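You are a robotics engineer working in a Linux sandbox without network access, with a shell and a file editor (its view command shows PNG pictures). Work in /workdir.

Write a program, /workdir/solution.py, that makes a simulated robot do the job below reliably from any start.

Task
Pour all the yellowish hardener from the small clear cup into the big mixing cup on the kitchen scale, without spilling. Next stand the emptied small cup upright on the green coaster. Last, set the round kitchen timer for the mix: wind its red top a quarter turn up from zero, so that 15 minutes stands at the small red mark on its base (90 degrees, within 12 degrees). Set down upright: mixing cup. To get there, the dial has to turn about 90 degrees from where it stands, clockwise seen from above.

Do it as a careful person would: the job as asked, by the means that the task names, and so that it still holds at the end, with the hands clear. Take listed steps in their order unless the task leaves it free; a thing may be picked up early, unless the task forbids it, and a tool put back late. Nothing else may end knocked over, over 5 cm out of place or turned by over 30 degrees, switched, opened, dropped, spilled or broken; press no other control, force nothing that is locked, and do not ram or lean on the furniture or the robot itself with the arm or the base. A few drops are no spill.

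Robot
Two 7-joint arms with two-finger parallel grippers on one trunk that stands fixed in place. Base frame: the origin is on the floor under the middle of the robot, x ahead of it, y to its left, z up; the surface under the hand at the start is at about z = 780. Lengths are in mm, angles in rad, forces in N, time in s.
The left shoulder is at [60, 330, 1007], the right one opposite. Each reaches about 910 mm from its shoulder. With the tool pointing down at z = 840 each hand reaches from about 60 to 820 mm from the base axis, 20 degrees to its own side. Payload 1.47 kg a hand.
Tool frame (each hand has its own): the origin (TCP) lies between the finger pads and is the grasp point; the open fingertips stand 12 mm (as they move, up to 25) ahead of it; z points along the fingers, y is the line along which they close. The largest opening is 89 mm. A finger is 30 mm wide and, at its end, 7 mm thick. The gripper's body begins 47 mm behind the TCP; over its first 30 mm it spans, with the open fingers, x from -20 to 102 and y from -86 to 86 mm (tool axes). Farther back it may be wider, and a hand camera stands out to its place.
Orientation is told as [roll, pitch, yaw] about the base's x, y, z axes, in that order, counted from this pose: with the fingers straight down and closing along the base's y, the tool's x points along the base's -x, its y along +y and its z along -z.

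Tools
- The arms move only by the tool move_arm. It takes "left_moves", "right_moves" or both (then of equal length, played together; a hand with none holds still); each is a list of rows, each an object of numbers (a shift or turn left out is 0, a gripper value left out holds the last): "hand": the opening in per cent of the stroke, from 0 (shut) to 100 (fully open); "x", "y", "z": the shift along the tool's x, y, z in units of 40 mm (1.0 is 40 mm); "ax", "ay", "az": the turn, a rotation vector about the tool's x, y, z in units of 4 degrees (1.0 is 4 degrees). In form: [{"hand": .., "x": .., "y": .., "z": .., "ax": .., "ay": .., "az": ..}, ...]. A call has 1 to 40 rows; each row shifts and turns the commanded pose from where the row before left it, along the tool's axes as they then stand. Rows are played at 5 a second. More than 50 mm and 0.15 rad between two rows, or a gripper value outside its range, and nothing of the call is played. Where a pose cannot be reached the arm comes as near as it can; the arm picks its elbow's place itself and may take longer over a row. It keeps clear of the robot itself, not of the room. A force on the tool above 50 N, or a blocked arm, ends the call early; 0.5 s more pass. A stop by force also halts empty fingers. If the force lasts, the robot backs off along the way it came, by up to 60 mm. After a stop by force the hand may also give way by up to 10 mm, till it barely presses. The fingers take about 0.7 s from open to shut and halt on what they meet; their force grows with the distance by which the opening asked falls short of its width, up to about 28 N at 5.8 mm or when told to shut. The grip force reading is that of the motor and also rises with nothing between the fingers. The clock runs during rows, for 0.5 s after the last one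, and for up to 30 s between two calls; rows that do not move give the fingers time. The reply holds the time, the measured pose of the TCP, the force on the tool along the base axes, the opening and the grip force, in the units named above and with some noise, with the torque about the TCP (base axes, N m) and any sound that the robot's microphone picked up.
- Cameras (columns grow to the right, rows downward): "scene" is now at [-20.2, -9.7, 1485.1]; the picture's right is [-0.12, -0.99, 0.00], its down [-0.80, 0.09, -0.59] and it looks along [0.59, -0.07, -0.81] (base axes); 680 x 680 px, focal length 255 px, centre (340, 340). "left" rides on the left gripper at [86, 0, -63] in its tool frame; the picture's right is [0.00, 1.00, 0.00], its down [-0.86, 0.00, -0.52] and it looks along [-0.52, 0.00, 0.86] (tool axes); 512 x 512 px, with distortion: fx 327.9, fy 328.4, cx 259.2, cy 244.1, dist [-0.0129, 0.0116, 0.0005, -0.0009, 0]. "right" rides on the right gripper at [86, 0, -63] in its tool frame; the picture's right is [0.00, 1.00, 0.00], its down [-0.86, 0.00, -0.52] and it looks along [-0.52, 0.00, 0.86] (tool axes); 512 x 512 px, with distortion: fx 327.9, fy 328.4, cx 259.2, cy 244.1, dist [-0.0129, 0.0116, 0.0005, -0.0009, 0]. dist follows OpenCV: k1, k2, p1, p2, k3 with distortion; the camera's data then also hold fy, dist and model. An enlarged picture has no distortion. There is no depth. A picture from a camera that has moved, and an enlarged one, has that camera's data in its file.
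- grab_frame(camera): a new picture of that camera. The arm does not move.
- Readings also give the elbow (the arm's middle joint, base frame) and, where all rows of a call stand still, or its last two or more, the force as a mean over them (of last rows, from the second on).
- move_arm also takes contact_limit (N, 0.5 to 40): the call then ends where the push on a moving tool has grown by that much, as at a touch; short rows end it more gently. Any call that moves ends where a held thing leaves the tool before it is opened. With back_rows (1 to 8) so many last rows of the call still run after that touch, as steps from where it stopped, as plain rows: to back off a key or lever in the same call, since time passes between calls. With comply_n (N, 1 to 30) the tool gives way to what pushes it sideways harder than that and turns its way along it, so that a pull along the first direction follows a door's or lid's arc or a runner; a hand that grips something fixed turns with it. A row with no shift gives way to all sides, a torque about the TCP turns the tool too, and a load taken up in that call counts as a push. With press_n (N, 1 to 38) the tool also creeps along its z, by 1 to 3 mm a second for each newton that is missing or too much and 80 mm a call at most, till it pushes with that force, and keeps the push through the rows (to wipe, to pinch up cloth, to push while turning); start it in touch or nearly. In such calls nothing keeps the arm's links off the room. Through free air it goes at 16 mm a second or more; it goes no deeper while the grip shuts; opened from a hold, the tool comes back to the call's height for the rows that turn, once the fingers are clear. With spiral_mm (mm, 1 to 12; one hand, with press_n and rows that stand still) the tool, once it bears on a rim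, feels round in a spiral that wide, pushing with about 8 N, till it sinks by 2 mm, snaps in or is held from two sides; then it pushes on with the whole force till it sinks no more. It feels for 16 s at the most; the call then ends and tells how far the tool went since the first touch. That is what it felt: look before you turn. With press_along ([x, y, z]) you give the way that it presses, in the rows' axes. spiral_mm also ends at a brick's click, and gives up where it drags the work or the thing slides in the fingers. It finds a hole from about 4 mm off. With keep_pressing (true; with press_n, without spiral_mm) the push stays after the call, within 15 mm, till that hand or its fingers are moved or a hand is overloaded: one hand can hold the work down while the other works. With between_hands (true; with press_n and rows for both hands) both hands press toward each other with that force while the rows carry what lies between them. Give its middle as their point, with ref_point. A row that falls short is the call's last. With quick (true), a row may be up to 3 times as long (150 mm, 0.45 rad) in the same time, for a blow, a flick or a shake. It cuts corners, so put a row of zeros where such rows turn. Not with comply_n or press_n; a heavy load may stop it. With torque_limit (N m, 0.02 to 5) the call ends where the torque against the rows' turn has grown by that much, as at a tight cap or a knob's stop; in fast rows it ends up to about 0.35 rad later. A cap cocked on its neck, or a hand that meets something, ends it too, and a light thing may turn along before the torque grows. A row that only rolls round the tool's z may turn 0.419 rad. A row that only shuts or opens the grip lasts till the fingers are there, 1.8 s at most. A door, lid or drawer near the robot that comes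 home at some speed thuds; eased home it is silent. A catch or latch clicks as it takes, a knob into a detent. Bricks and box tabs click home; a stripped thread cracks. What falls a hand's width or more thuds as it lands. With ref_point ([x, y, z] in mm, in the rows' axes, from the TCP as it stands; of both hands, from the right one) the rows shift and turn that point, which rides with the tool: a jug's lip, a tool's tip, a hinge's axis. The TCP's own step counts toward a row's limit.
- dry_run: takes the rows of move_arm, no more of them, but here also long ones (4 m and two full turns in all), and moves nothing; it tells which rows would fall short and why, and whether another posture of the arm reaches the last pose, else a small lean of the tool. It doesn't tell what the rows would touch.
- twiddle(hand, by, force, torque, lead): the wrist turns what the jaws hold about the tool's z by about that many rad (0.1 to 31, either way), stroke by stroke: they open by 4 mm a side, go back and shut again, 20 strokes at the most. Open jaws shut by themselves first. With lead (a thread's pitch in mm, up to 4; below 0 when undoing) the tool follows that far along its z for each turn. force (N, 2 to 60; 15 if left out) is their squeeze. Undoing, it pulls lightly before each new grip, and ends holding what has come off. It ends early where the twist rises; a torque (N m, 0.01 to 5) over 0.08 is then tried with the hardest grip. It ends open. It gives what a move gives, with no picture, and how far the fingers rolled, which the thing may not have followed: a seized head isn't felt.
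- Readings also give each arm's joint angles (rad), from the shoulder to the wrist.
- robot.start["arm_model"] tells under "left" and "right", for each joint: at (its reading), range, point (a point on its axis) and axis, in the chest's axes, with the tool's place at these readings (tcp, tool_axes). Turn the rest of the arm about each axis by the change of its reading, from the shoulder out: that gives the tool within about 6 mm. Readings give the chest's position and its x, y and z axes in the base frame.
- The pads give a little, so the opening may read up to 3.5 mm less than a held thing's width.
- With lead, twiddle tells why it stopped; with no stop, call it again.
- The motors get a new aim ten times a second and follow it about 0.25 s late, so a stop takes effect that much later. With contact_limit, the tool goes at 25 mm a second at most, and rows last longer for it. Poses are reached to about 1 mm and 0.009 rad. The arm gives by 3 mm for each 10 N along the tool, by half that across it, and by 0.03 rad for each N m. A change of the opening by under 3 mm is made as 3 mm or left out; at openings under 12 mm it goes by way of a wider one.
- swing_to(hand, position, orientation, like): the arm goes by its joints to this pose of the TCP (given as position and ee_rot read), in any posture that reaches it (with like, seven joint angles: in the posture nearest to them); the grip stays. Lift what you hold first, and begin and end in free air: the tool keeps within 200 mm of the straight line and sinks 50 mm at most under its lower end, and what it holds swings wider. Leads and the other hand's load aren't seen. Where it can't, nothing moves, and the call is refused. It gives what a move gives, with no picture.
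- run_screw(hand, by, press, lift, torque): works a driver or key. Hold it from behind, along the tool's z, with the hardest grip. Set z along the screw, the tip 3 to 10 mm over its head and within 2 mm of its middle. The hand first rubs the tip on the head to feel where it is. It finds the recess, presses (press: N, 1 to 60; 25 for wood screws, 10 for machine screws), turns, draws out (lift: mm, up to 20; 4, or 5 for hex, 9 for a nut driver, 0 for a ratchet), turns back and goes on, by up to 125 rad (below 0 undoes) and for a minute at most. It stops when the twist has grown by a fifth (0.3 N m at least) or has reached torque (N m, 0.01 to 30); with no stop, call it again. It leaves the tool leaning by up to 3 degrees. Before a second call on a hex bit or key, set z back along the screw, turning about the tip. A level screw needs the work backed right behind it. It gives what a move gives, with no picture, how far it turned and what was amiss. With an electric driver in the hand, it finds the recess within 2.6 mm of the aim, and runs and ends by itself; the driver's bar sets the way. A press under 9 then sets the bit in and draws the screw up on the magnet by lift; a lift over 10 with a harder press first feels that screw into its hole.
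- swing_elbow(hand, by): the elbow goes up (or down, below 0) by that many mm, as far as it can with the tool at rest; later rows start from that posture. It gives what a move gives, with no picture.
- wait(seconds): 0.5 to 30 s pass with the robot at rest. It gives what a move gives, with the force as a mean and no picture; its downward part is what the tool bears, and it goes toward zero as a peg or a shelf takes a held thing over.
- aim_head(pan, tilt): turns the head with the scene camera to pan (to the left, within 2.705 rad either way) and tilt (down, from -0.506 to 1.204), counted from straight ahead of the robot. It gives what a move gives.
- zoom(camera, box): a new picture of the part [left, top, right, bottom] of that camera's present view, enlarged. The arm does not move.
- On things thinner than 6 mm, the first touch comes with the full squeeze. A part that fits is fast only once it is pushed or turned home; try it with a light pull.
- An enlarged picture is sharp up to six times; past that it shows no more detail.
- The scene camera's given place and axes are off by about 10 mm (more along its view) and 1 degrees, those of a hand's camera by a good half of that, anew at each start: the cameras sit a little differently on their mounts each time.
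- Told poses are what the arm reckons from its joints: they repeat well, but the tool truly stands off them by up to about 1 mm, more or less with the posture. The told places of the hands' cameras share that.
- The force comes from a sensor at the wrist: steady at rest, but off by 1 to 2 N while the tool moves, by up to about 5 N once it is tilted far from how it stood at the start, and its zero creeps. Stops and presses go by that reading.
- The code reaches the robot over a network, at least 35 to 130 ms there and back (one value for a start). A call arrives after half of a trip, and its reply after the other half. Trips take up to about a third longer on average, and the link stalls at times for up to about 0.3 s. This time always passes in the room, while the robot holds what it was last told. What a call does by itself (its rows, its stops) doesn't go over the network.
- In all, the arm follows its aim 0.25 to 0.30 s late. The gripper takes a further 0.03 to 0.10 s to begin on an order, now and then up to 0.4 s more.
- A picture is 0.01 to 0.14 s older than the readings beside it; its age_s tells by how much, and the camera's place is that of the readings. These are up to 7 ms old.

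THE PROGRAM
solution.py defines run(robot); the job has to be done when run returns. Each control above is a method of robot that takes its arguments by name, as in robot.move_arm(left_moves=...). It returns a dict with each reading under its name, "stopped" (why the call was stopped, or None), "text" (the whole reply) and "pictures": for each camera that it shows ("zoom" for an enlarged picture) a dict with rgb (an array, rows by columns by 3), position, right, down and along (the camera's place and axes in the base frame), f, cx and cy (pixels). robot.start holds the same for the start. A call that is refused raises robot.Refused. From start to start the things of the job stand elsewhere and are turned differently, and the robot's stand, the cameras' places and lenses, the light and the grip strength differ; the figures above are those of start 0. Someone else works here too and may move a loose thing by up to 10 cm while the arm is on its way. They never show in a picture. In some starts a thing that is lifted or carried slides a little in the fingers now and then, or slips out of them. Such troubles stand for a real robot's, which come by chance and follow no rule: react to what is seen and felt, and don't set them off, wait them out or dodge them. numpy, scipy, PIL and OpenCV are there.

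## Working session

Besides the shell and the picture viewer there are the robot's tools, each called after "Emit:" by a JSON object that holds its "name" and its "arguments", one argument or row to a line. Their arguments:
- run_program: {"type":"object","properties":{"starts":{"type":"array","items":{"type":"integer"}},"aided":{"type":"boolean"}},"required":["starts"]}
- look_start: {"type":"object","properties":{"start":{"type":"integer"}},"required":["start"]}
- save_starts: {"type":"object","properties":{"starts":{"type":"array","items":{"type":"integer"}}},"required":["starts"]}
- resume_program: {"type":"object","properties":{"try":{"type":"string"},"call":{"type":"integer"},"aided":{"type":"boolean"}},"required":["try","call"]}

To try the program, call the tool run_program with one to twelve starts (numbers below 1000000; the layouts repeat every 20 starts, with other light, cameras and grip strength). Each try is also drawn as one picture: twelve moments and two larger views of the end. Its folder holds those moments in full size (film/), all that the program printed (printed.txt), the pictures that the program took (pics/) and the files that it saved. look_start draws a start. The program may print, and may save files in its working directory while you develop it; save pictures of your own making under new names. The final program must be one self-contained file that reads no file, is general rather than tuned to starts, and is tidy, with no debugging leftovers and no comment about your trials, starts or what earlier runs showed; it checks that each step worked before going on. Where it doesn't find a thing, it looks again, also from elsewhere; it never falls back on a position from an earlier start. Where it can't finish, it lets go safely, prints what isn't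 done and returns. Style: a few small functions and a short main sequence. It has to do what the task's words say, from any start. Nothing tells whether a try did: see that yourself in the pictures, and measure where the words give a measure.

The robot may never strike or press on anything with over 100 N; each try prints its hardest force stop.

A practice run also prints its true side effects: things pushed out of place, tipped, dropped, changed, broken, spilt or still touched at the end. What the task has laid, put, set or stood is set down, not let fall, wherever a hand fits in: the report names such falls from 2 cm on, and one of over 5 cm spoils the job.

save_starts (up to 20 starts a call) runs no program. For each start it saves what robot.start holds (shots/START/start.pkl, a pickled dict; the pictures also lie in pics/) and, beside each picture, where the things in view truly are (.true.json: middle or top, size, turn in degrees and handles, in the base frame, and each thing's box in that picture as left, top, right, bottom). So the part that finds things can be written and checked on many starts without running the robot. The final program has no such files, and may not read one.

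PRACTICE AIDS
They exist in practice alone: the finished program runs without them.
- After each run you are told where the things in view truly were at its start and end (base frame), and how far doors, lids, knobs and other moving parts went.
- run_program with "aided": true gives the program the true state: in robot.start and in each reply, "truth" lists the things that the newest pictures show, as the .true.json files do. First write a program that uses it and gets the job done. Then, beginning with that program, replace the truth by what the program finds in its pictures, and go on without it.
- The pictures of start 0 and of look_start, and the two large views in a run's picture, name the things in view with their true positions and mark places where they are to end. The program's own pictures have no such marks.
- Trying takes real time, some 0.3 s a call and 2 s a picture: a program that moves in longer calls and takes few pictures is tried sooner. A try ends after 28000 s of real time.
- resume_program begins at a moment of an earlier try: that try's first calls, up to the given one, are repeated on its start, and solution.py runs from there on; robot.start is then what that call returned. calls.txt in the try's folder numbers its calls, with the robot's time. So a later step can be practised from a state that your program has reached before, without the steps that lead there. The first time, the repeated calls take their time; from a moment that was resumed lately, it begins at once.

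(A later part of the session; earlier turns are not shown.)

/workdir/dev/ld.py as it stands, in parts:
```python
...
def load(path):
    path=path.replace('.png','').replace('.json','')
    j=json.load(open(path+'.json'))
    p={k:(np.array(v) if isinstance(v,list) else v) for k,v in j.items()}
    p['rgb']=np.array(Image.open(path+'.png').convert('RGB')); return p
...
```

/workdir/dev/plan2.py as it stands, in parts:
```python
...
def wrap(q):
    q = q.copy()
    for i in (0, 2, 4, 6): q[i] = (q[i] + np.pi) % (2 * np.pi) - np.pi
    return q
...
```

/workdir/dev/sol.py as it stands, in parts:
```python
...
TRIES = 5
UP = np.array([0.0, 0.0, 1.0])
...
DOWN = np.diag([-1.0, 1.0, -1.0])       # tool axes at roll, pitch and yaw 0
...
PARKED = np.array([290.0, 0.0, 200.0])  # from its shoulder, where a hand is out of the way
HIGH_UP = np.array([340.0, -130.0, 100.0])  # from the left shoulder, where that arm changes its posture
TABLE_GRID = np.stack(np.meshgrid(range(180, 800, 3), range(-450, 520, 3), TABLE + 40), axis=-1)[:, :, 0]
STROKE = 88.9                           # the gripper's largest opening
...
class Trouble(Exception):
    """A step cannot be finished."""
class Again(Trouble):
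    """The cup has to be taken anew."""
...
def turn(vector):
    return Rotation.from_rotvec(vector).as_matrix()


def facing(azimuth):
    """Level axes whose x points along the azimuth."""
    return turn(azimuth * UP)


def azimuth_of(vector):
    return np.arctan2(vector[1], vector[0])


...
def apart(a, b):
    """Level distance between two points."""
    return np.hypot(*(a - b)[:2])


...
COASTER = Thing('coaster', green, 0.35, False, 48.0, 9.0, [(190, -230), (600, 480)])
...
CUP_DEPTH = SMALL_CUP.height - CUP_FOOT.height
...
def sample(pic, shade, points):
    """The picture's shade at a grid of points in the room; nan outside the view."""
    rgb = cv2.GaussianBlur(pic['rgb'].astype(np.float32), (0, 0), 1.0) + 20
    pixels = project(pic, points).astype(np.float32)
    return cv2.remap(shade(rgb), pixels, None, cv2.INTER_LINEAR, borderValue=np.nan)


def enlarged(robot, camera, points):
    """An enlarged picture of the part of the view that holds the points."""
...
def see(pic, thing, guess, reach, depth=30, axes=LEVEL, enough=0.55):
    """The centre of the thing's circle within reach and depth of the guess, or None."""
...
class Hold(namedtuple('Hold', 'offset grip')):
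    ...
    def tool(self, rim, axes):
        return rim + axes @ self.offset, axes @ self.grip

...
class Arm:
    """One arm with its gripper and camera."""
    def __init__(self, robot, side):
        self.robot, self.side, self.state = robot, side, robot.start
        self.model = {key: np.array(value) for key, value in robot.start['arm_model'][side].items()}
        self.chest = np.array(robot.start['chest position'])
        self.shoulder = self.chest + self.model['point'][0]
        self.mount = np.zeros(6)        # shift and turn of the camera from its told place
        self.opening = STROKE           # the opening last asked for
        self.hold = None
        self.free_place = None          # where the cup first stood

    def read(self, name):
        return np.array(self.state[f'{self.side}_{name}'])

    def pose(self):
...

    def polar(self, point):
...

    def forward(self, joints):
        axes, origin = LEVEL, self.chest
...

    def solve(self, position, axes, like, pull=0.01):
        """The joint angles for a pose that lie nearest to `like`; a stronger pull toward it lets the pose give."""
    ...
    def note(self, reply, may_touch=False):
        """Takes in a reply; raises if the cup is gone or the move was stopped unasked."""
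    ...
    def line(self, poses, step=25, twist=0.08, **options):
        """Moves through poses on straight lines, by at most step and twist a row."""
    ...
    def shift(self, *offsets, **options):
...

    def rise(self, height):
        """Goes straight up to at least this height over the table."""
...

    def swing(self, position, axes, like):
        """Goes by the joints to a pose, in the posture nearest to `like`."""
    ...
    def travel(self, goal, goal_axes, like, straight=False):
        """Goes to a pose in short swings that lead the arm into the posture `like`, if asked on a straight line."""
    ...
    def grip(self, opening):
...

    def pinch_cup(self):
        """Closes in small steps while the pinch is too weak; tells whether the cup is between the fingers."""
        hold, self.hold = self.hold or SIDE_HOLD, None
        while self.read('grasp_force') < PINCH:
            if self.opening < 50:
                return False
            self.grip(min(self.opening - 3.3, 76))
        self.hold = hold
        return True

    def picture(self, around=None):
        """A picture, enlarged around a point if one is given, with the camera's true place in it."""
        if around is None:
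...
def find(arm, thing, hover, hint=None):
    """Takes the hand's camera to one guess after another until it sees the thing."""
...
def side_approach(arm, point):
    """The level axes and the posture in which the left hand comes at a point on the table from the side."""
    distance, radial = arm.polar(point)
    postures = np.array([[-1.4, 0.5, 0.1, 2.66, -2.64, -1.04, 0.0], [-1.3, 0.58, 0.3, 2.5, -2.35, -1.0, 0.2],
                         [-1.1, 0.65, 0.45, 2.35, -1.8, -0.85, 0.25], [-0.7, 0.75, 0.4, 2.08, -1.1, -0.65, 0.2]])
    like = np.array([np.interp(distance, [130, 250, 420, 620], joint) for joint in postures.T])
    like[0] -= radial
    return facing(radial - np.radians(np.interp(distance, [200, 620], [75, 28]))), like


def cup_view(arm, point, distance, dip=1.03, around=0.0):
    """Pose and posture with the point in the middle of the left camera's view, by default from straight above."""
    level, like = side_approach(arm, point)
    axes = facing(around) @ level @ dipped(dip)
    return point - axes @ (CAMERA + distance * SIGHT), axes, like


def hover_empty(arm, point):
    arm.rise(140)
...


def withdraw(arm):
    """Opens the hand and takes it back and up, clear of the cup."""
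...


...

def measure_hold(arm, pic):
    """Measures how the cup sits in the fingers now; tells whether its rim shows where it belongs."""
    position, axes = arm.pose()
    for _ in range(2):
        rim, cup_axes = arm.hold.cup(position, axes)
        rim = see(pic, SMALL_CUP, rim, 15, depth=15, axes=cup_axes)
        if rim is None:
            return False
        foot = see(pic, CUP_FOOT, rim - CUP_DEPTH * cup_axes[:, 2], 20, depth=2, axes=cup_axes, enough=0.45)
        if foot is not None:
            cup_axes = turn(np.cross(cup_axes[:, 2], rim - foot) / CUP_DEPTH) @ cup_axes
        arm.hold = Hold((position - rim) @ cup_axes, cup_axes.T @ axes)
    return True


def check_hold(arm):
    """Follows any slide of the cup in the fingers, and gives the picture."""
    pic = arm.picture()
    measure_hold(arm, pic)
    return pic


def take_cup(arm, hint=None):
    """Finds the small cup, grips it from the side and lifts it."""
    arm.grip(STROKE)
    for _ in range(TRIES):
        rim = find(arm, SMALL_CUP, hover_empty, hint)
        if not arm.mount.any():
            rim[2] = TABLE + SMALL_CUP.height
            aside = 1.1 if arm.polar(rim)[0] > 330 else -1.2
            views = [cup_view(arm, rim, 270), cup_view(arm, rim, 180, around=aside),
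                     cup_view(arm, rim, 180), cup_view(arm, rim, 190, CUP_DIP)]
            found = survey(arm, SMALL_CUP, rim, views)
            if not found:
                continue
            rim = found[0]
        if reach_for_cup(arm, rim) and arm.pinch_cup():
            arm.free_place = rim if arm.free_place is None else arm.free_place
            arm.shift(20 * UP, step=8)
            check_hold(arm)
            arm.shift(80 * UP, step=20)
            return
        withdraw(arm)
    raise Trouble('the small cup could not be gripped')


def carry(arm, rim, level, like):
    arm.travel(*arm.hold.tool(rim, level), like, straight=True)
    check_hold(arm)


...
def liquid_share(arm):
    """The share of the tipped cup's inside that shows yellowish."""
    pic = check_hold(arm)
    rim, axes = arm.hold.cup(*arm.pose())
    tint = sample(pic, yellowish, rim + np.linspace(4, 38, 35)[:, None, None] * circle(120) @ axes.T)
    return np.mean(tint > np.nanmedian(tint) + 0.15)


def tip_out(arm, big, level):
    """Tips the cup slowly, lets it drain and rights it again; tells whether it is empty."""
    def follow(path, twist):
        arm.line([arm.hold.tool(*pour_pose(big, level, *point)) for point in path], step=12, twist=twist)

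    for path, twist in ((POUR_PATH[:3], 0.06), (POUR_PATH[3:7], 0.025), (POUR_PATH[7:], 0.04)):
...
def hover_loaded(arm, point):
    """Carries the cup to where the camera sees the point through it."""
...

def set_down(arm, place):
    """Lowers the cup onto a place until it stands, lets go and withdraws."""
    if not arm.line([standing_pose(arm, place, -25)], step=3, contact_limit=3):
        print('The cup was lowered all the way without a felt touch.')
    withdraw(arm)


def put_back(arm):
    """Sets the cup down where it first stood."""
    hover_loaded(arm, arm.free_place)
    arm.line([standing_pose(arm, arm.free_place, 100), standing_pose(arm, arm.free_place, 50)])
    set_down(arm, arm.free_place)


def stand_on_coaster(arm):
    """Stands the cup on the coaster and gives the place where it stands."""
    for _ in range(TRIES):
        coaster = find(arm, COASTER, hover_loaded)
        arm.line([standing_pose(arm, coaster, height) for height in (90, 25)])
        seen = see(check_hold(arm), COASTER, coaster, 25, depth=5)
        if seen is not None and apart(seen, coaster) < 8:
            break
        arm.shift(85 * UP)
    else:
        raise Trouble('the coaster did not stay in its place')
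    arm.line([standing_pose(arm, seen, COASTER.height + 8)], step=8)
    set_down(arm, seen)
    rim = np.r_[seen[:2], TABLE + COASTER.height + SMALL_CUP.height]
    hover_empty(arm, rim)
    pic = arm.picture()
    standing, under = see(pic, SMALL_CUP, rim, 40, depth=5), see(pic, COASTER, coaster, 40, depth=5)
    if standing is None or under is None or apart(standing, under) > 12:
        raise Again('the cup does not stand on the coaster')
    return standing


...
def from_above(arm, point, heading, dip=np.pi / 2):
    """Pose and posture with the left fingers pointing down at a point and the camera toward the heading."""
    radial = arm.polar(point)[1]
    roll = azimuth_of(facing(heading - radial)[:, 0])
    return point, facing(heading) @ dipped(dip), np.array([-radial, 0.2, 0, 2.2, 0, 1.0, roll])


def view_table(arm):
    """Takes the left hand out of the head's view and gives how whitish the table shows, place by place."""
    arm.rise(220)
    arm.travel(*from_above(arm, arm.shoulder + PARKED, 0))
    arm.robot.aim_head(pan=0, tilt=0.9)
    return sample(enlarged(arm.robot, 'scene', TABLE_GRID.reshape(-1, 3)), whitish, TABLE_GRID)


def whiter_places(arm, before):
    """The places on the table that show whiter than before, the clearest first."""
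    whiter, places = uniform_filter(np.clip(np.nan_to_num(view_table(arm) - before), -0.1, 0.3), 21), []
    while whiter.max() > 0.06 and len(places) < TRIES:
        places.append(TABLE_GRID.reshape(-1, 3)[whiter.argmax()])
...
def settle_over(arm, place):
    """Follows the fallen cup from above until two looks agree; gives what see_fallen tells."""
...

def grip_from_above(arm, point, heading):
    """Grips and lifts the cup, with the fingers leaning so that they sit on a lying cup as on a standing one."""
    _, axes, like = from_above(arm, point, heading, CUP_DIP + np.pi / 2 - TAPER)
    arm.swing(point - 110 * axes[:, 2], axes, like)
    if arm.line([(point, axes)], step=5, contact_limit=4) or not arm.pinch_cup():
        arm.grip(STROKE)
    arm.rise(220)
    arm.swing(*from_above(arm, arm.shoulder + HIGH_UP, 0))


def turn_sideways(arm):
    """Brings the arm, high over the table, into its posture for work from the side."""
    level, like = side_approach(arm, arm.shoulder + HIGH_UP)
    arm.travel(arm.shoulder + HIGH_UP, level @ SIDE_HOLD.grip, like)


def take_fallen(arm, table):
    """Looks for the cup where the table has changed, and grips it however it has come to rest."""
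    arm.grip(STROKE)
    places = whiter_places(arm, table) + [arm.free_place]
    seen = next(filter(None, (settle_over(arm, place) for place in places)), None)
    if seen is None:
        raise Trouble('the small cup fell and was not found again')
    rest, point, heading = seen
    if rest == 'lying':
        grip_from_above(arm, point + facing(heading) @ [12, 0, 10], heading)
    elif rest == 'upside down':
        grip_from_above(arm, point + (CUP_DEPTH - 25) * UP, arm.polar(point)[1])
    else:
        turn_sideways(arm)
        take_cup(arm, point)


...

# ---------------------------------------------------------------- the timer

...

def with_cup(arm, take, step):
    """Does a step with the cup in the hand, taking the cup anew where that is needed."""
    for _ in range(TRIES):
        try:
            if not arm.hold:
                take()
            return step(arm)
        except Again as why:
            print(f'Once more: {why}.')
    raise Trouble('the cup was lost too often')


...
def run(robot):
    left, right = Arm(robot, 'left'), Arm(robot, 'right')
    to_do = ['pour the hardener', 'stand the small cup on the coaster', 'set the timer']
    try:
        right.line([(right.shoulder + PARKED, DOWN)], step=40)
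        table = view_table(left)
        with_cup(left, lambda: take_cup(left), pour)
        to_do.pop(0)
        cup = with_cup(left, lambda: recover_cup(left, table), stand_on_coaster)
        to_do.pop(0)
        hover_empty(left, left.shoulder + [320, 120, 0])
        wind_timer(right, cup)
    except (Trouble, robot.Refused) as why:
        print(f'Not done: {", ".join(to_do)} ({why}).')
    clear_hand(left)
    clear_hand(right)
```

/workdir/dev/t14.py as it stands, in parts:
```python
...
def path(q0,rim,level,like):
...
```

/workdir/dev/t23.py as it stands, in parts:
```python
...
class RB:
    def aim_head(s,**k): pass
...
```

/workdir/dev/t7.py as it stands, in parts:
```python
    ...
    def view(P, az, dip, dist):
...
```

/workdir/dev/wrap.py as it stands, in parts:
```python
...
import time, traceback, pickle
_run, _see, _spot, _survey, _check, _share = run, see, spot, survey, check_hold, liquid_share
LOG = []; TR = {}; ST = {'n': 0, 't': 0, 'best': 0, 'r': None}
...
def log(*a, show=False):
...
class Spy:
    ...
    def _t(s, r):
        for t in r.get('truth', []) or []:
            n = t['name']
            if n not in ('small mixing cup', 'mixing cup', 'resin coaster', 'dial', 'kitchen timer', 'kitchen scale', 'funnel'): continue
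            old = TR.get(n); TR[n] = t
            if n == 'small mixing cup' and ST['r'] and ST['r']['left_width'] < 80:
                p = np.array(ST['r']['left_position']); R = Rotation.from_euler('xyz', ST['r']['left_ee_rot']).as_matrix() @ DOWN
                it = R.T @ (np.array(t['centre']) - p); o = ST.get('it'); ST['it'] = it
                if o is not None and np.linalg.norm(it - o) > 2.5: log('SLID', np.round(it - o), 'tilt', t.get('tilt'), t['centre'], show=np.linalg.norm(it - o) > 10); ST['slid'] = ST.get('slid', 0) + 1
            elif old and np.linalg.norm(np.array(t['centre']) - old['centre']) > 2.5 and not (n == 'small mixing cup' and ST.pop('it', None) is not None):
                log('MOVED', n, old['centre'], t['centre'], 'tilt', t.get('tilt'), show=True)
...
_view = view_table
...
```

```bash
cd /workdir && cut -c1-160 runs/026_start130/calls.txt | sed -n 100,150p | tr '\n' ';'; ls runs/026_start130/pics | grep png | tr '\n' ' '; python3 - <<'E'
from PIL import Image
import glob,re
fs=[f for f in sorted(glob.glob('/workdir/runs/026_start130/pics/*_left.png'))]
fs=[f for f in fs if int(re.search(r'(\d+)_left',f).group(1))>=84][:12]
print([f[-12:] for f in fs])
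im=Image.new('RGB',(4*320,3*320))
for i,f in enumerate(fs): im.paste(Image.open(f).resize((320,320)),(i%4*320,i//4*320))
im.save('/workdir/dev/m130.png')
E
```

```text
100 117.0 s swing_to;101 118.2 s move_arm;102 119.5 s swing_to;103 119.5 s grab_frame;104 119.8 s grab_frame;105 121.9 s swing_to;106 123.0 s swing_to;107 123.1 s grab_frame;108 123.3 s grab_frame;109 124.5 s swing_to;110 125.6 s swing_to;111 126.7 s swing_to;112 126.7 s grab_frame;113 127.4 s grab_frame;114 129.1 s swing_to;115 130.1 s move_arm;116 131.1 s move_arm;117 132.1 s move_arm;118 133.1 s move_arm;119 134.5 s move_arm;120 136.7 s move_arm;121 137.9 s swing_to;122 139.1 s swing_to;123 140.3 s swing_to;124 141.4 s swing_to;125 142.5 s swing_to;126 143.7 s swing_to;127 144.8 s swing_to;128 145.9 s swing_to;129 147.0 s swing_to;130 148.2 s swing_to;131 149.3 s swing_to;132 150.4 s swing_to;133 151.7 s aim_head;134 151.8 s grab_frame;135 151.9 s zoom;136 153.6 s swing_to;137 153.7 s grab_frame;138 156.7 s swing_to;139 156.8 s grab_frame;140 159.3 s swing_to;141 164.3 s move_arm;142 165.8 s move_arm;143 166.8 s move_arm;144 168.0 s move_arm;145 170.0 s move_arm;146 172.0 s swing_to;147 173.2 s swing_to;148 174.3 s swing_to;149 175.4 s swing_to;150 176.6 s swing_to;000_left.png 000_right.png 000_scene.png 013_scene.png 014_zoom.png 017_scene.png 018_zoom.png 020_left.png 023_left.png 024_zoom.png 026_left.png 027_zoom.png 029_left.png 030_zoom.png 033_left.png 034_zoom.png 036_left.png 038_left.png 040_left.png 043_left.png 048_left.png 052_scene.png 053_zoom.png 056_left.png 057_left.png 063_left.png 064_left.png 067_left.png 070_left.png 072_left.png 075_left.png 079_scene.png 080_zoom.png 089_left.png 090_left.png 093_left.png 097_scene.png 098_zoom.png 100_left.png 101_left.png 103_scene.png 104_zoom.png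 106_left.png 107_left.png 109_scene.png 110_zoom.png 112_left.png 113_left.png 118_left.png 119_left.png 122_left.png 123_left.png 128_left.png 129_left.png 153_scene.png 154_zoom.png 156_left.png 158_left.png 179_left.png 181_scene.png 182_zoom.png 185_left.png 186_left.png 188_left.png 195_left.png 198_scene.png 199_zoom.png 201_right.png 203_right.png 204_zoom.png 206_right.png 207_zoom.png 209_right.png 210_zoom.png 212_right.png 213_zoom.png 216_right.png 217_zoom.png 219_right.png 229_right.png 230_zoom.png 232_right.png 233_zoom.png 236_right.png 237_zoom.png 239_right.png 240_zoom.png 242_right.png 243_zoom.png ['089_left.png', '090_left.png', '093_left.png', '100_left.png', '101_left.png', '106_left.png', '107_left.png', '112_left.png', '113_left.png', '118_left.png', '119_left.png', '122_left.png']
```

View /workdir/dev/m130.png

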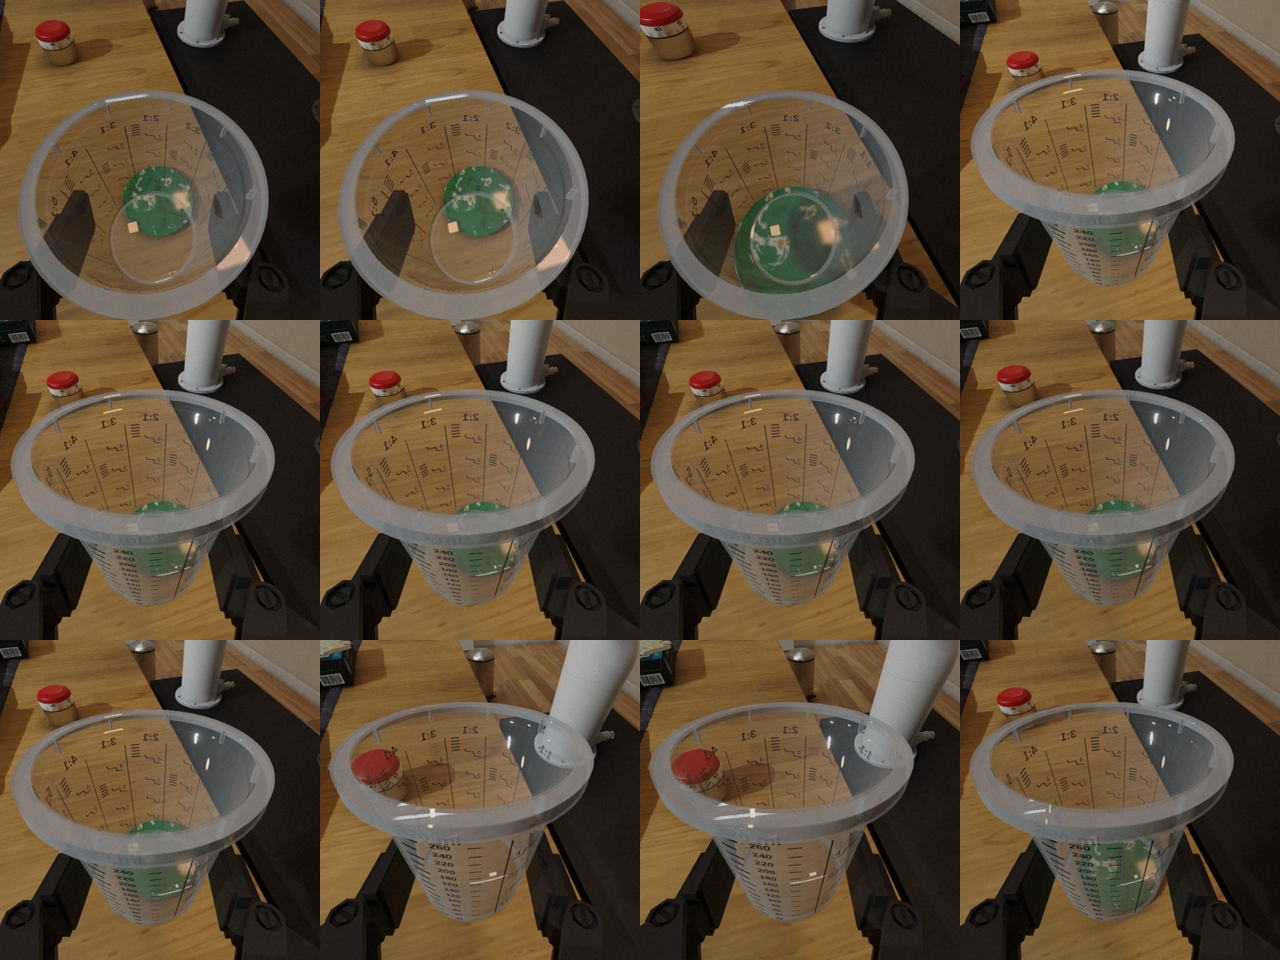

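```bash
cd /workdir && cp dev/sol.py dev/sol_v4.py && python3 - <<'E'
s = open('dev/sol.py').read()
def rep(a, b, n=1):
    global s
    assert s.count(a) == n, (s.count(a), a)
    s = s.replace(a, b)
rep("HIGH_UP = np.array([340.0, -130.0, 100.0])  # from the left shoulder, where that arm changes its posture\n",
    "EASY_REACH = 600.0                      # from its shoulder, for a hand that points down\n")
rep("""        self.mount = np.zeros(6)  """, """        self.outward = 1 if side == 'left' else -1      # the arms are mirror images of each other
        self.high_up = self.shoulder + [340, -130 * self.outward, 100]      # room to change the posture
        self.mount = np.zeros(6)  """)
rep("self.free_place = None          # where the cup first stood", "self.free_place = None          # where this hand first took the cup")
rep("""        self.hold = hold
        return True
""", """        self.hold = hold
        if self.free_place is None:
            self.free_place = self.read('position')
        return True
""")
rep("in which the left hand comes at", "in which the hand comes at")
rep("""    like[0] -= radial
    return facing(radial - np.radians(np.interp(distance, [200, 620], [75, 28]))), like""",
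"""    like[0] -= arm.outward * radial
    return facing(radial - arm.outward * np.radians(np.interp(distance, [200, 620], [75, 28]))), like""")
rep("middle of the left camera's view", "middle of the hand camera's view")
rep("axes = facing(around) @ level", "axes = facing(arm.outward * around) @ level")
rep('''def measure_hold(arm, pic):
    """Measures how the cup sits in the fingers now; tells whether its rim shows where it belongs."""
    position, axes = arm.pose()
''', '''def measure_hold(arm):
    """Follows any slide of the cup in the fingers; tells whether its rim shows where it belongs."""
    pic, (position, axes) = arm.picture(), arm.pose()
''')
rep('''def check_hold(arm):
    """Follows any slide of the cup in the fingers, and gives the picture."""
    pic = arm.picture()
    measure_hold(arm, pic)
    return pic


''', '')
rep('''    """Finds the small cup, grips it from the side and lifts it."""
    arm.grip(STROKE)
''', '''    """Finds the small cup, grips it from the side and lifts it, unless it is held already; gives the arm."""
    if arm.hold:
        return arm
    arm.grip(STROKE)
''')
rep("""            arm.free_place = rim if arm.free_place is None else arm.free_place
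""", "")
rep("""            check_hold(arm)
            arm.shift(80 * UP, step=20)
            return
""", """            measure_hold(arm)
            arm.shift(80 * UP, step=20)
            return arm
""")
rep("""    arm.travel(*arm.hold.tool(rim, level), like, straight=True)
    check_hold(arm)
""", """    arm.travel(*arm.hold.tool(rim, level), like, straight=True)
    measure_hold(arm)
""")
rep("""    pic = check_hold(arm)
    rim, axes = arm.hold.cup(*arm.pose())
    tint = sample(pic, yellowish,""", """    measure_hold(arm)
    rim, axes = arm.hold.cup(*arm.pose())
    tint = sample(arm.picture(), yellowish,""")
rep("""        follow(path, twist)
        check_hold(arm)
""", """        follow(path, twist)
        measure_hold(arm)
""")
rep('''def set_down(arm, place):''', '''def check_hold(arm):
    if not measure_hold(arm):
        raise Again('the cup sits askew in the fingers')


def hover_coaster(arm, point):
    hover_loaded(arm, point)
    check_hold(arm)


def set_down(arm, place):''')
rep('"""Sets the cup down where it first stood."""', '"""Sets the cup down where this hand first took it."""')
rep("find(arm, COASTER, hover_loaded)", "find(arm, COASTER, hover_coaster)")
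rep("        seen = see(check_hold(arm), COASTER, coaster, 25, depth=5)\n", "        check_hold(arm)\n        seen = see(arm.picture(), COASTER, coaster, 25, depth=5)\n")
rep("with the left fingers pointing down", "with the fingers pointing down")
rep("np.array([-radial, 0.2, 0, 2.2, 0, 1.0, roll])", "np.array([-arm.outward * radial, 0.2, 0, 2.2, 0, 1, roll])")
rep("    roll = azimuth_of(facing(heading - radial)[:, 0])", "    roll = arm.outward * azimuth_of(facing(heading - radial)[:, 0])")
rep('''def view_table(arm):
    """Takes the left hand out of the head's view and gives how whitish the table shows, place by place."""
    arm.rise(220)
    arm.travel(*from_above(arm, arm.shoulder + PARKED, 0))
    arm.robot.aim_head(pan=0, tilt=0.9)
    return sample(enlarged(arm.robot, 'scene', TABLE_GRID.reshape(-1, 3)), whitish, TABLE_GRID)


def whiter_places(arm, before):
    """The places on the table that show whiter than before, the clearest first."""
    whiter, places = uniform_filter(np.clip(np.nan_to_num(view_table(arm) - before), -0.1, 0.3), 21), []
''', '''def park(*arms):
    """Opens the hands and takes them up and aside, out of the head's view."""
    for arm in arms:
        if arm.opening < STROKE:
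            arm.grip(STROKE)
        arm.rise(220)
        arm.travel(*from_above(arm, arm.shoulder + PARKED, 0))


def view_table(robot):
    """How whitish the table shows to the head, place by place."""
    robot.aim_head(pan=0, tilt=0.9)
    return sample(enlarged(robot, 'scene', TABLE_GRID.reshape(-1, 3)), whitish, TABLE_GRID)


def whiter_places(robot, before):
    """The places on the table that show whiter than before, the clearest first."""
    whiter, places = uniform_filter(np.clip(np.nan_to_num(view_table(robot) - before), -0.1, 0.3), 21), []
''')
rep("from_above(arm, arm.shoulder + HIGH_UP, 0)", "from_above(arm, arm.high_up, 0)")
rep("""    level, like = side_approach(arm, arm.shoulder + HIGH_UP)
    arm.travel(arm.shoulder + HIGH_UP, level""", """    level, like = side_approach(arm, arm.high_up)
    arm.travel(arm.high_up, level""")
a = s.index("def take_fallen"); b = s.index("# ---------------------------------------------------------------- the timer")
s = s[:a] + '''def find_fallen(left, right, table):
    """Looks for the cup where the table has changed; gives the arm that is over it and what see_fallen tells."""
    park(left, right)
    for place in whiter_places(left.robot, table) + [left.free_place]:
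        arm = min(left, right, key=lambda arm: max(arm.polar(place)[0], EASY_REACH))
        seen = settle_over(arm, place)
        if seen:
            return arm, *seen
        park(arm)
    raise Trouble('the small cup fell and was not found again')


def take_fallen(arm, rest, point, heading):
    """Grips the cup however it has come to rest."""
    if rest == 'upright':
        turn_sideways(arm)
        take_cup(arm, point)
    elif rest == 'lying':
        grip_from_above(arm, point + facing(heading) @ [12, 0, 10], heading)
    else:
        grip_from_above(arm, point + (CUP_DEPTH - 25) * UP, arm.polar(point)[1])


def recover_cup(left, right, table):
    """Gives an arm that holds the emptied cup mouth up; a cup that is held otherwise is laid down and taken anew."""
    for _ in range(2 * TRIES):
        arm = right if right.hold else left
        with suppress(Again):
            if not arm.hold:
                take_fallen(*find_fallen(left, right, table))
            elif measure_hold(arm):
                return arm
            else:
                put_back(arm)
    raise Trouble('the small cup fell and could not be taken up again')


''' + s[b:]
rep("""    arm.swing(*from_above(arm, arm.high_up, 0))
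""", """    arm.swing(*from_above(arm, arm.high_up, 0))
    if arm.hold:
        turn_sideways(arm)
""")
# turn_sideways before its first use
a = s.index("def turn_sideways"); b = s.index("def find_fallen"); block = s[a:b]; s = s[:a] + s[b:]
rep("def grip_from_above", block + "def grip_from_above")
rep('''def with_cup(arm, take, step):
    """Does a step with the cup in the hand, taking the cup anew where that is needed."""
    for _ in range(TRIES):
        try:
            if not arm.hold:
                take()
            return step(arm)
''', '''def with_cup(take, step):
    """Does a step with the arm that holds the cup, taking the cup anew where that is needed."""
    for _ in range(TRIES):
        try:
            return step(take())
''')
rep('''        right.line([(right.shoulder + PARKED, DOWN)], step=40)
        table = view_table(left)
        with_cup(left, lambda: take_cup(left), pour)
        to_do.pop(0)
        cup = with_cup(left, lambda: recover_cup(left, table), stand_on_coaster)
        to_do.pop(0)
        hover_empty(left, left.shoulder + [320, 120, 0])
''', '''        park(left, right)
        table = view_table(robot)
        with_cup(lambda: take_cup(left), pour)
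        to_do.pop(0)
        cup = with_cup(lambda: recover_cup(left, right, table), stand_on_coaster)
        to_do.pop(0)
        park(left, right)
''')
open('dev/sol.py', 'w').write(s)
E
awk 'length > 120' dev/sol.py; grep -n "HIGH_UP\|check_hold" dev/sol.py
python3 - <<'E'
import pickle, numpy as np, glob, sys
np.set_printoptions(precision=0, suppress=True, linewidth=200)
sys.path.insert(0,'/workdir/dev')
import sol
S=[pickle.load(open(f,'rb')) for f in sorted(glob.glob('/workdir/shots/*/start.pkl'))]
print(np.array([s['left_position']+s['right_position'] for s in S]))
class R: start=S[0]
a=sol.Arm(R,'left')
for pt in ([425,-77],[378,-126],[234,184],[302,238],[255,-90],[439,-33],[312,54]):
    p,ax,like=sol.cup_view(a,np.r_[pt,869.5],270); q=a.solve(p,ax,like)
    g=sol.from_above(a,a.shoulder+sol.PARKED,0); q2=a.solve(*g)
    print(pt,[a.forward(q+t*(q2-q))[0].round().tolist() for t in np.linspace(0,1,7)])
E
```

```text
574:def check_hold(arm):
581:    check_hold(arm)
603:        check_hold(arm)
[[ 361.  150. 1214.  304. -100. 1296.]
 [ 371.  124. 1213.  339. -196. 1279.]
 [ 366.  139. 1213.  299. -115. 1304.]
 [ 347.  182. 1213.  374. -115. 1214.]
 [ 350.  176. 1265.  350. -176. 1214.]
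 [ 278.  158. 1321.  302. -109. 1258.]
 [ 336.  203. 1280.  310.  -81. 1267.]
 [ 318.  229. 1255.  305.  -99. 1298.]
 [ 253.  196. 1309.  314.  -63. 1245.]
 [ 310.   81. 1248.  288. -140. 1305.]
 [ 311.  239. 1262.  388.  -54. 1248.]
 [ 313.   68. 1238.  314. -234. 1266.]
 [ 232.  221. 1324.  319.  -29. 1213.]
 [ 346.  183. 1243.  318.  -42. 1213.]
 [ 376.  110. 1214.  277. -160. 1302.]
 [ 342.  192. 1240.  360. -155. 1214.]
 [ 345.  185. 1237.  387.  -64. 1214.]
 [ 349.  178. 1271.  298. -119. 1305.]
 [ 364.  144. 1213.  362. -149. 1213.]
 [ 379.  100. 1213.  367. -134. 1214.]]
[425, -77] [[421.0, -37.0, 1041.0], [532.0, -80.0, 1177.0], [634.0, 11.0, 1324.0], [668.0, 189.0, 1389.0], [614.0, 342.0, 1349.0], [496.0, 387.0, 1261.0], [350.0, 330.0, 1207.0]]
[378, -126] [[378.0, -85.0, 1041.0], [493.0, -131.0, 1180.0], [612.0, -36.0, 1327.0], [663.0, 153.0, 1391.0], [617.0, 321.0, 1350.0], [499.0, 379.0, 1262.0], [350.0, 330.0, 1207.0]]
[234, 184] [[249.0, 222.0, 1041.0], [432.0, 171.0, 1092.0], [565.0, 212.0, 1228.0], [598.0, 327.0, 1332.0], [553.0, 427.0, 1327.0], [467.0, 426.0, 1251.0], [350.0, 330.0, 1207.0]]
[302, 238] [[301.0, 279.0, 1041.0], [482.0, 263.0, 1100.0], [592.0, 311.0, 1236.0], [600.0, 405.0, 1334.0], [545.0, 472.0, 1326.0], [463.0, 443.0, 1251.0], [350.0, 330.0, 1207.0]]
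[255, -90] [[269.0, -52.0, 1041.0], [391.0, -131.0, 1152.0], [536.0, -69.0, 1288.0], [618.0, 109.0, 1361.0], [593.0, 288.0, 1335.0], [488.0, 366.0, 1255.0], [350.0, 330.0, 1207.0]]
[439, -33] [[434.0, 7.0, 1041.0], [544.0, -40.0, 1171.0], [639.0, 43.0, 1315.0], [665.0, 210.0, 1383.0], [607.0, 353.0, 1346.0], [492.0, 392.0, 1260.0], [350.0, 330.0, 1207.0]]
[312, 54] [[321.0, 94.0, 1041.0], [468.0, 27.0, 1127.0], [589.0, 83.0, 1259.0], [627.0, 228.0, 1341.0], [579.0, 360.0, 1325.0], [478.0, 394.0, 1251.0], [350.0, 330.0, 1207.0]]
```

```bash
cd /workdir && python3 - <<'E'
s=open('dev/wrap.py').read()
s=s.replace("run, see, spot, survey, check_hold, liquid_share","run, see, spot, survey, measure_hold, liquid_share").replace("def check_hold(arm):","def measure_hold(arm):")
s=s.replace("""def view_table(arm):
    v = _view(arm);""","""def view_table(robot):
    v = _view(robot);""")
s=s.replace("""if n == 'small mixing cup' and ST['r'] and ST['r']['left_width'] < 80:
                p = np.array(ST['r']['left_position']); R = Rotation.from_euler('xyz', ST['r']['left_ee_rot'])""","""h = 'right' if ST['r'] and ST['r']['left_width'] > 80 else 'left'
            if n == 'small mixing cup' and ST['r'] and 64 < ST['r'][h + '_width'] < 80:
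                p = np.array(ST['r'][h + '_position']); R = Rotation.from_euler('xyz', ST['r'][h + '_ee_rot'])""")
open('dev/wrap.py','w').write(s)
open('dev/drop2.py','w').write('''
# ======== dev only: drop the emptied cup once, on the right ========
_loaded = hover_coaster
EASY_REACH = 300
def hover_coaster(arm, point):
    _loaded(arm, point)
    if ST.get('dropped'): return
    ST['dropped'] = True
    rng = np.random.default_rng(int(time.time() * 1000) % 2**31)
    far = [np.array(TR[n]['centre']) for n in ('resin coaster', 'dial') if n in TR]
    rims = [np.array([rng.uniform(340, 460), rng.uniform(-190, -50), 930.]) for _ in range(12)]
    rim = max(rims, key=lambda r: min(apart(r, f) for f in far))
    level, like = side_approach(arm, rim)
    arm.travel(*arm.hold.tool(rim + 60 * UP, level), like)
    tip = rng.choice([0.9, -1.3, 1.3, 0.0])
    p, a = arm.pose()
    arm.line([(p - (105 if tip == 0 else 40) * UP, a @ turn([0, 0, tip]) if abs(tip) > 1.2 else a @ turn([0, -tip, 0]))])
    log('DROP', rim, tip, show=True)
    arm.hold = None; arm.grip(STROKE)
    arm.note(arm.robot.wait(seconds=0.5))
    if tip == 0: withdraw(arm)
    else: arm.line([(p, a)])
    raise Again('test drop')
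''')
E
cat dev/sol.py dev/wrap.py dev/drop2.py > solution.py && python3 -c "import solution"
```

```text
(no output)
```

Emit:
{"name": "run_program", "arguments": {
  "starts": [41,42,43,45,46,50],
  "aided": true
}}

```text
start 41: the program ran to its end; ended at 355 s after 288 calls; force stops 0; side effects: none; picture: runs/027_start41/film.png
truly, at the start (base frame, mm): small mixing cup middle [387.0, 174.0, 825.0], turned 49.0 degrees; mixing cup middle [799.0, 85.0, 882.0], turned 75.0 degrees; resin coaster middle [425.0, -77.0, 784.0], turned -141.0 degrees; dial middle [236.0, -281.0, 828.0], turned to 0.0 degrees (shut 0.0, open 355.0)
truly, at the end (base frame, mm): small mixing cup middle [425.0, -79.0, 834.0], turned -173.0 degrees; mixing cup middle [799.0, 85.0, 882.0], turned 75.0 degrees; resin coaster middle [425.0, -77.0, 784.0], turned -141.0 degrees; dial middle [236.0, -281.0, 828.0], turned to 90.5 degrees (shut 0.0, open 355.0); kitchen timer middle [236.0, -281.0, 797.0], turned 82.0 degrees; glove box middle [597.0, -206.0, 812.0], turned -97.0 degrees
truly, parts that move: dial turns from 0 (shut) to 355 (open) degrees: 0 at the start, 0 to 92.3 on the way, 90.5 at the end; power key slides from 0 (shut) to 2 (open) mm: -0 at the start, -0 to -0 on the way, -0 at the end; tare key slides from 0 (shut) to 2 (open) mm: -0 at the start, -0 to -0 on the way, -0 at the end
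 90 110.4 DROP [356.9, -185.4, 930.0] 1.3
Once more: test drop.
109 133.8 FALLEN [342.0, -315.0, 820.0] lying [344.0, -300.0, 815.3] 217 0.87 true [341.0, -293.0, 815.0] 85
119 154.5 STOP stopped (right hand): the held thing left the tool; 
139 174.8 MOVED small mixing cup [341.0, -293.0, 815.0] [306.0, -388.0, 815.0] tilt 85
168 211.6 MOVED small mixing cup [306.0, -388.0, 815.0] [385.0, -362.0, 815.0] tilt 85
178 226.9 STOP stopped in row 4 (right hand): the held thing left t
192 241.5 MOVED small mixing cup [385.0, -362.0, 815.0] [389.0, -370.0, 815.0] tilt 85
slides 1

start 42: the program ran to its end; ended at 296 s after 228 calls; force stops 0; side effects: none; picture: runs/027_start42/film.png
truly, at the start (base frame, mm): small mixing cup middle [224.0, 263.0, 825.0], turned -83.0 degrees; mixing cup middle [799.0, 135.0, 882.0], turned 75.0 degrees; resin coaster middle [331.0, 113.0, 784.0], turned 107.0 degrees; dial middle [427.0, -5.0, 828.0], turned to 0.0 degrees (shut 0.0, open 355.0); kitchen timer middle [427.0, -5.0, 797.0], turned 96.0 degrees; glove box middle [597.0, -156.0, 812.0], turned -98.0 degrees
truly, at the end (base frame, mm): small mixing cup middle [331.0, 112.0, 834.0], turned 91.0 degrees; mixing cup middle [799.0, 135.0, 882.0], turned 75.0 degrees; resin coaster middle [331.0, 113.0, 784.0], turned 107.0 degrees; dial middle [428.0, -4.0, 828.0], turned to 91.7 degrees (shut 0.0, open 355.0); kitchen timer middle [428.0, -4.0, 797.0], turned 97.0 degrees; glove box middle [597.0, -156.0, 812.0], turned -98.0 degrees; power key middle [719.0, 154.0, 801.0], slid to -0.0 (shut 0.0, open 2.0); kitchen scale middle [792.0, 129.0, 792.0], turned -78.0 degrees
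truly, parts that move: dial turns from 0 (shut) to 355 (open) degrees: 0 at the start, 0 to 93.6 on the way, 91.7 at the end; power key slides from 0 (shut) to 2 (open) mm: -0 at the start, -0 to -0 on the way, -0 at the end; tare key slides from 0 (shut) to 2 (open) mm: -0 at the start, -0 to -0 on the way, -0 at the end
 33  33.3 REFUSED swing_to it found no way there; nothing moved
 91 117.8 DROP [359.8, -183.4, 930.0] -1.3
Once more: test drop.
110 142.7 FALLEN [369.0, -246.0, 820.0] lying [392.0, -253.0, 815.3] 317 0.99 true [390.0, -255.0, 815.0] 85
119 160.9 STOP stopped (right hand): the held thing left the tool; 
131 173.2 MOVED small mixing cup [390.0, -255.0, 815.0] [310.0, -136.0, 815.0] tilt 85
slides 1

start 43: the program ran to its end; ended at 316 s after 271 calls; force stops 0; side effects: none; picture: runs/027_start43/film.png
truly, at the start (base frame, mm): small mixing cup middle [452.0, 260.0, 825.0], turned -3.0 degrees; mixing cup middle [849.0, 135.0, 882.0], turned 75.0 degrees; resin coaster middle [302.0, 238.0, 784.0], turned 98.0 degrees; dial middle [342.0, -302.0, 828.0], turned to 0.0 degrees (shut 0.0, open 355.0)
truly, at the end (base frame, mm): small mixing cup middle [301.0, 239.0, 834.0], turned 122.0 degrees; mixing cup middle [849.0, 135.0, 882.0], turned 75.0 degrees; resin coaster middle [302.0, 238.0, 784.0], turned 98.0 degrees; dial middle [342.0, -302.0, 828.0], turned to 90.7 degrees (shut 0.0, open 355.0); kitchen timer middle [342.0, -302.0, 797.0], turned 66.0 degrees; glove box middle [647.0, -156.0, 812.0], turned -97.0 degrees
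truly, parts that move: dial turns from 0 (shut) to 355 (open) degrees: 0 at the start, 0 to 92.3 on the way, 90.7 at the end; power key slides from 0 (shut) to 2 (open) mm: -0 at the start, -0 to -0 on the way, -0 at the end; tare key slides from 0 (shut) to 2 (open) mm: -0 at the start, -0 to -0 on the way, -0 at the end
 93 113.0 DROP [390.3, -52.8, 930.0] 1.3
Once more: test drop.
113 135.2 FALLEN [498.0, -237.0, 820.0] lying [517.0, -242.0, 815.3] 257 0.99 true [510.0, -241.0, 815.0] 85
134 167.4 SEE small cup 15 None score 0.44 err None 0.2s
137 169.9 SEE small cup 15 None score 0.45 err None 0.2s
159 195.0 FALLEN [507.0, -267.0, 820.0] upright [512.5, -262.7, 870.6] None 0.00 true [506.0, -264.0, 825.0] 0
slides 2

start 45: the program ran to its end; ended at 280 s after 227 calls; force stops 0; side effects: none; picture: runs/027_start45/film.png
truly, at the start (base frame, mm): small mixing cup middle [423.0, 158.0, 825.0], turned -161.0 degrees; mixing cup middle [799.0, 85.0, 882.0], turned 75.0 degrees; resin coaster middle [234.0, 184.0, 784.0], turned 180.0 degrees; dial middle [283.0, -405.0, 828.0], turned to 0.0 degrees (shut 0.0, open 355.0)
truly, at the end (base frame, mm): small mixing cup middle [234.0, 183.0, 834.0], turned -139.0 degrees; mixing cup middle [799.0, 85.0, 882.0], turned 75.0 degrees; resin coaster middle [234.0, 184.0, 784.0], turned 180.0 degrees; dial middle [284.0, -405.0, 828.0], turned to 89.5 degrees (shut 0.0, open 355.0); kitchen timer middle [284.0, -405.0, 797.0], turned 50.0 degrees; glove box middle [597.0, -206.0, 812.0], turned -98.0 degrees; latex glove middle [559.0, -694.0, 853.0]; latex glove middle [569.0, -722.0, 846.0]
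truly, parts that move: dial turns from 0 (shut) to 355 (open) degrees: 0 at the start, 0 to 91.7 on the way, 89.5 at the end; power key slides from 0 (shut) to 2 (open) mm: -0 at the start, -0 to -0 on the way, -0 at the end; tare key slides from 0 (shut) to 2 (open) mm: -0 at the start, -0 to -0 on the way, -0 at the end
 93 122.2 DROP [458.1, -97.8, 930.0] 0.9
Once more: test drop.
112 145.1 FALLEN [456.0, -33.0, 820.0] upright [460.8, -38.5, 876.4] None 0.00 true [455.0, -42.0, 825.0] 0
slides 0

start 46: the program ran to its end; ended at 258 s after 226 calls; force stops 0; side effects: none; picture: runs/027_start46/film.png
truly, at the start (base frame, mm): small mixing cup middle [267.0, 199.0, 825.0], turned -33.0 degrees; mixing cup middle [799.0, 185.0, 882.0], turned 75.0 degrees; resin coaster middle [312.0, 54.0, 784.0], turned 168.0 degrees; dial middle [340.0, -153.0, 828.0], turned to 0.0 degrees (shut 0.0, open 355.0); kitchen timer middle [340.0, -153.0, 797.0], turned -154.0 degrees
truly, at the end (base frame, mm): small mixing cup middle [312.0, 54.0, 834.0], turned -1.0 degrees; mixing cup middle [799.0, 185.0, 882.0], turned 75.0 degrees; resin coaster middle [312.0, 54.0, 784.0], turned 168.0 degrees; dial middle [340.0, -153.0, 828.0], turned to 90.3 degrees (shut 0.0, open 355.0); kitchen timer middle [340.0, -153.0, 797.0], turned -154.0 degrees; glove box middle [597.0, -106.0, 812.0], turned -98.0 degrees
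truly, parts that move: dial turns from 0 (shut) to 355 (open) degrees: 0 at the start, 0 to 92.4 on the way, 90.3 at the end; power key slides from 0 (shut) to 2 (open) mm: -0 at the start, -0 to -0 on the way, -0 at the end; tare key slides from 0 (shut) to 2 (open) mm: -0 at the start, -0 to -0 on the way, -0 at the end
 93 112.8 DROP [411.8, -58.7, 930.0] 0.9
Once more: test drop.
113 135.4 FALLEN [399.0, -36.0, 820.0] upright [413.6, -35.9, 865.7] None 0.00 true [413.0, -32.0, 825.0] 0
slides 1

start 50: the program ran to its end; ended at 265 s after 229 calls; force stops 0; side effects: cup small is still touched; cup small was dropped, not set down; picture: runs/027_start50/film.png
truly, at the start (base frame, mm): small mixing cup middle [435.0, 175.0, 825.0], turned 173.0 degrees; mixing cup middle [799.0, 85.0, 882.0], turned 75.0 degrees; resin coaster middle [291.0, 84.0, 784.0], turned 64.0 degrees; dial middle [400.0, -258.0, 828.0], turned to 0.0 degrees (shut 0.0, open 355.0); kitchen timer middle [400.0, -258.0, 797.0], turned -66.0 degrees
truly, at the end (base frame, mm): small mixing cup middle [104.0, -207.0, 785.0], turned -41.0 degrees; mixing cup middle [799.0, 85.0, 882.0], turned 75.0 degrees; resin coaster middle [291.0, 84.0, 784.0], turned 64.0 degrees; dial middle [400.0, -258.0, 828.0], turned to 0.0 degrees (shut 0.0, open 355.0); kitchen timer middle [400.0, -258.0, 797.0], turned -66.0 degrees
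truly, parts that move: dial turns from 0 (shut) to 355 (open) degrees: 0 at the start, 0 to 0 on the way, 0 at the end; power key slides from 0 (shut) to 2 (open) mm: -0 at the start, -0 to -0 on the way, -0 at the end; tare key slides from 0 (shut) to 2 (open) mm: -0 at the start, -0 to -0 on the way, -0 at the end
 93 114.2 DROP [416.6, -69.8, 930.0] 0.0
Once more: test drop.
114 137.9 FALLEN [396.0, -84.0, 820.0] upright [419.7, -62.9, 871.4] None 0.00 true [419.0, -64.0, 825.0] 0
153 172.3 STOP stopped in row 2 (right hand): the held thing left t
173 193.8 MOVED small mixing cup [419.0, -64.0, 825.0] [439.0, 46.0, 815.0] tilt 85
176 195.6 FALLEN [423.0, 30.0, 820.0] lying [438.0, 46.0, 815.3] 80 1.00 true [439.0, 46.0, 815.0] 85
202 234.0 STOP stopped in row 2 (left hand): the held thing left th
Once more: the cup slipped out of the fingers.
Not done: stand the small cup on the coaster, set the timer (the small cup fell and was not found again).
slides 1
```

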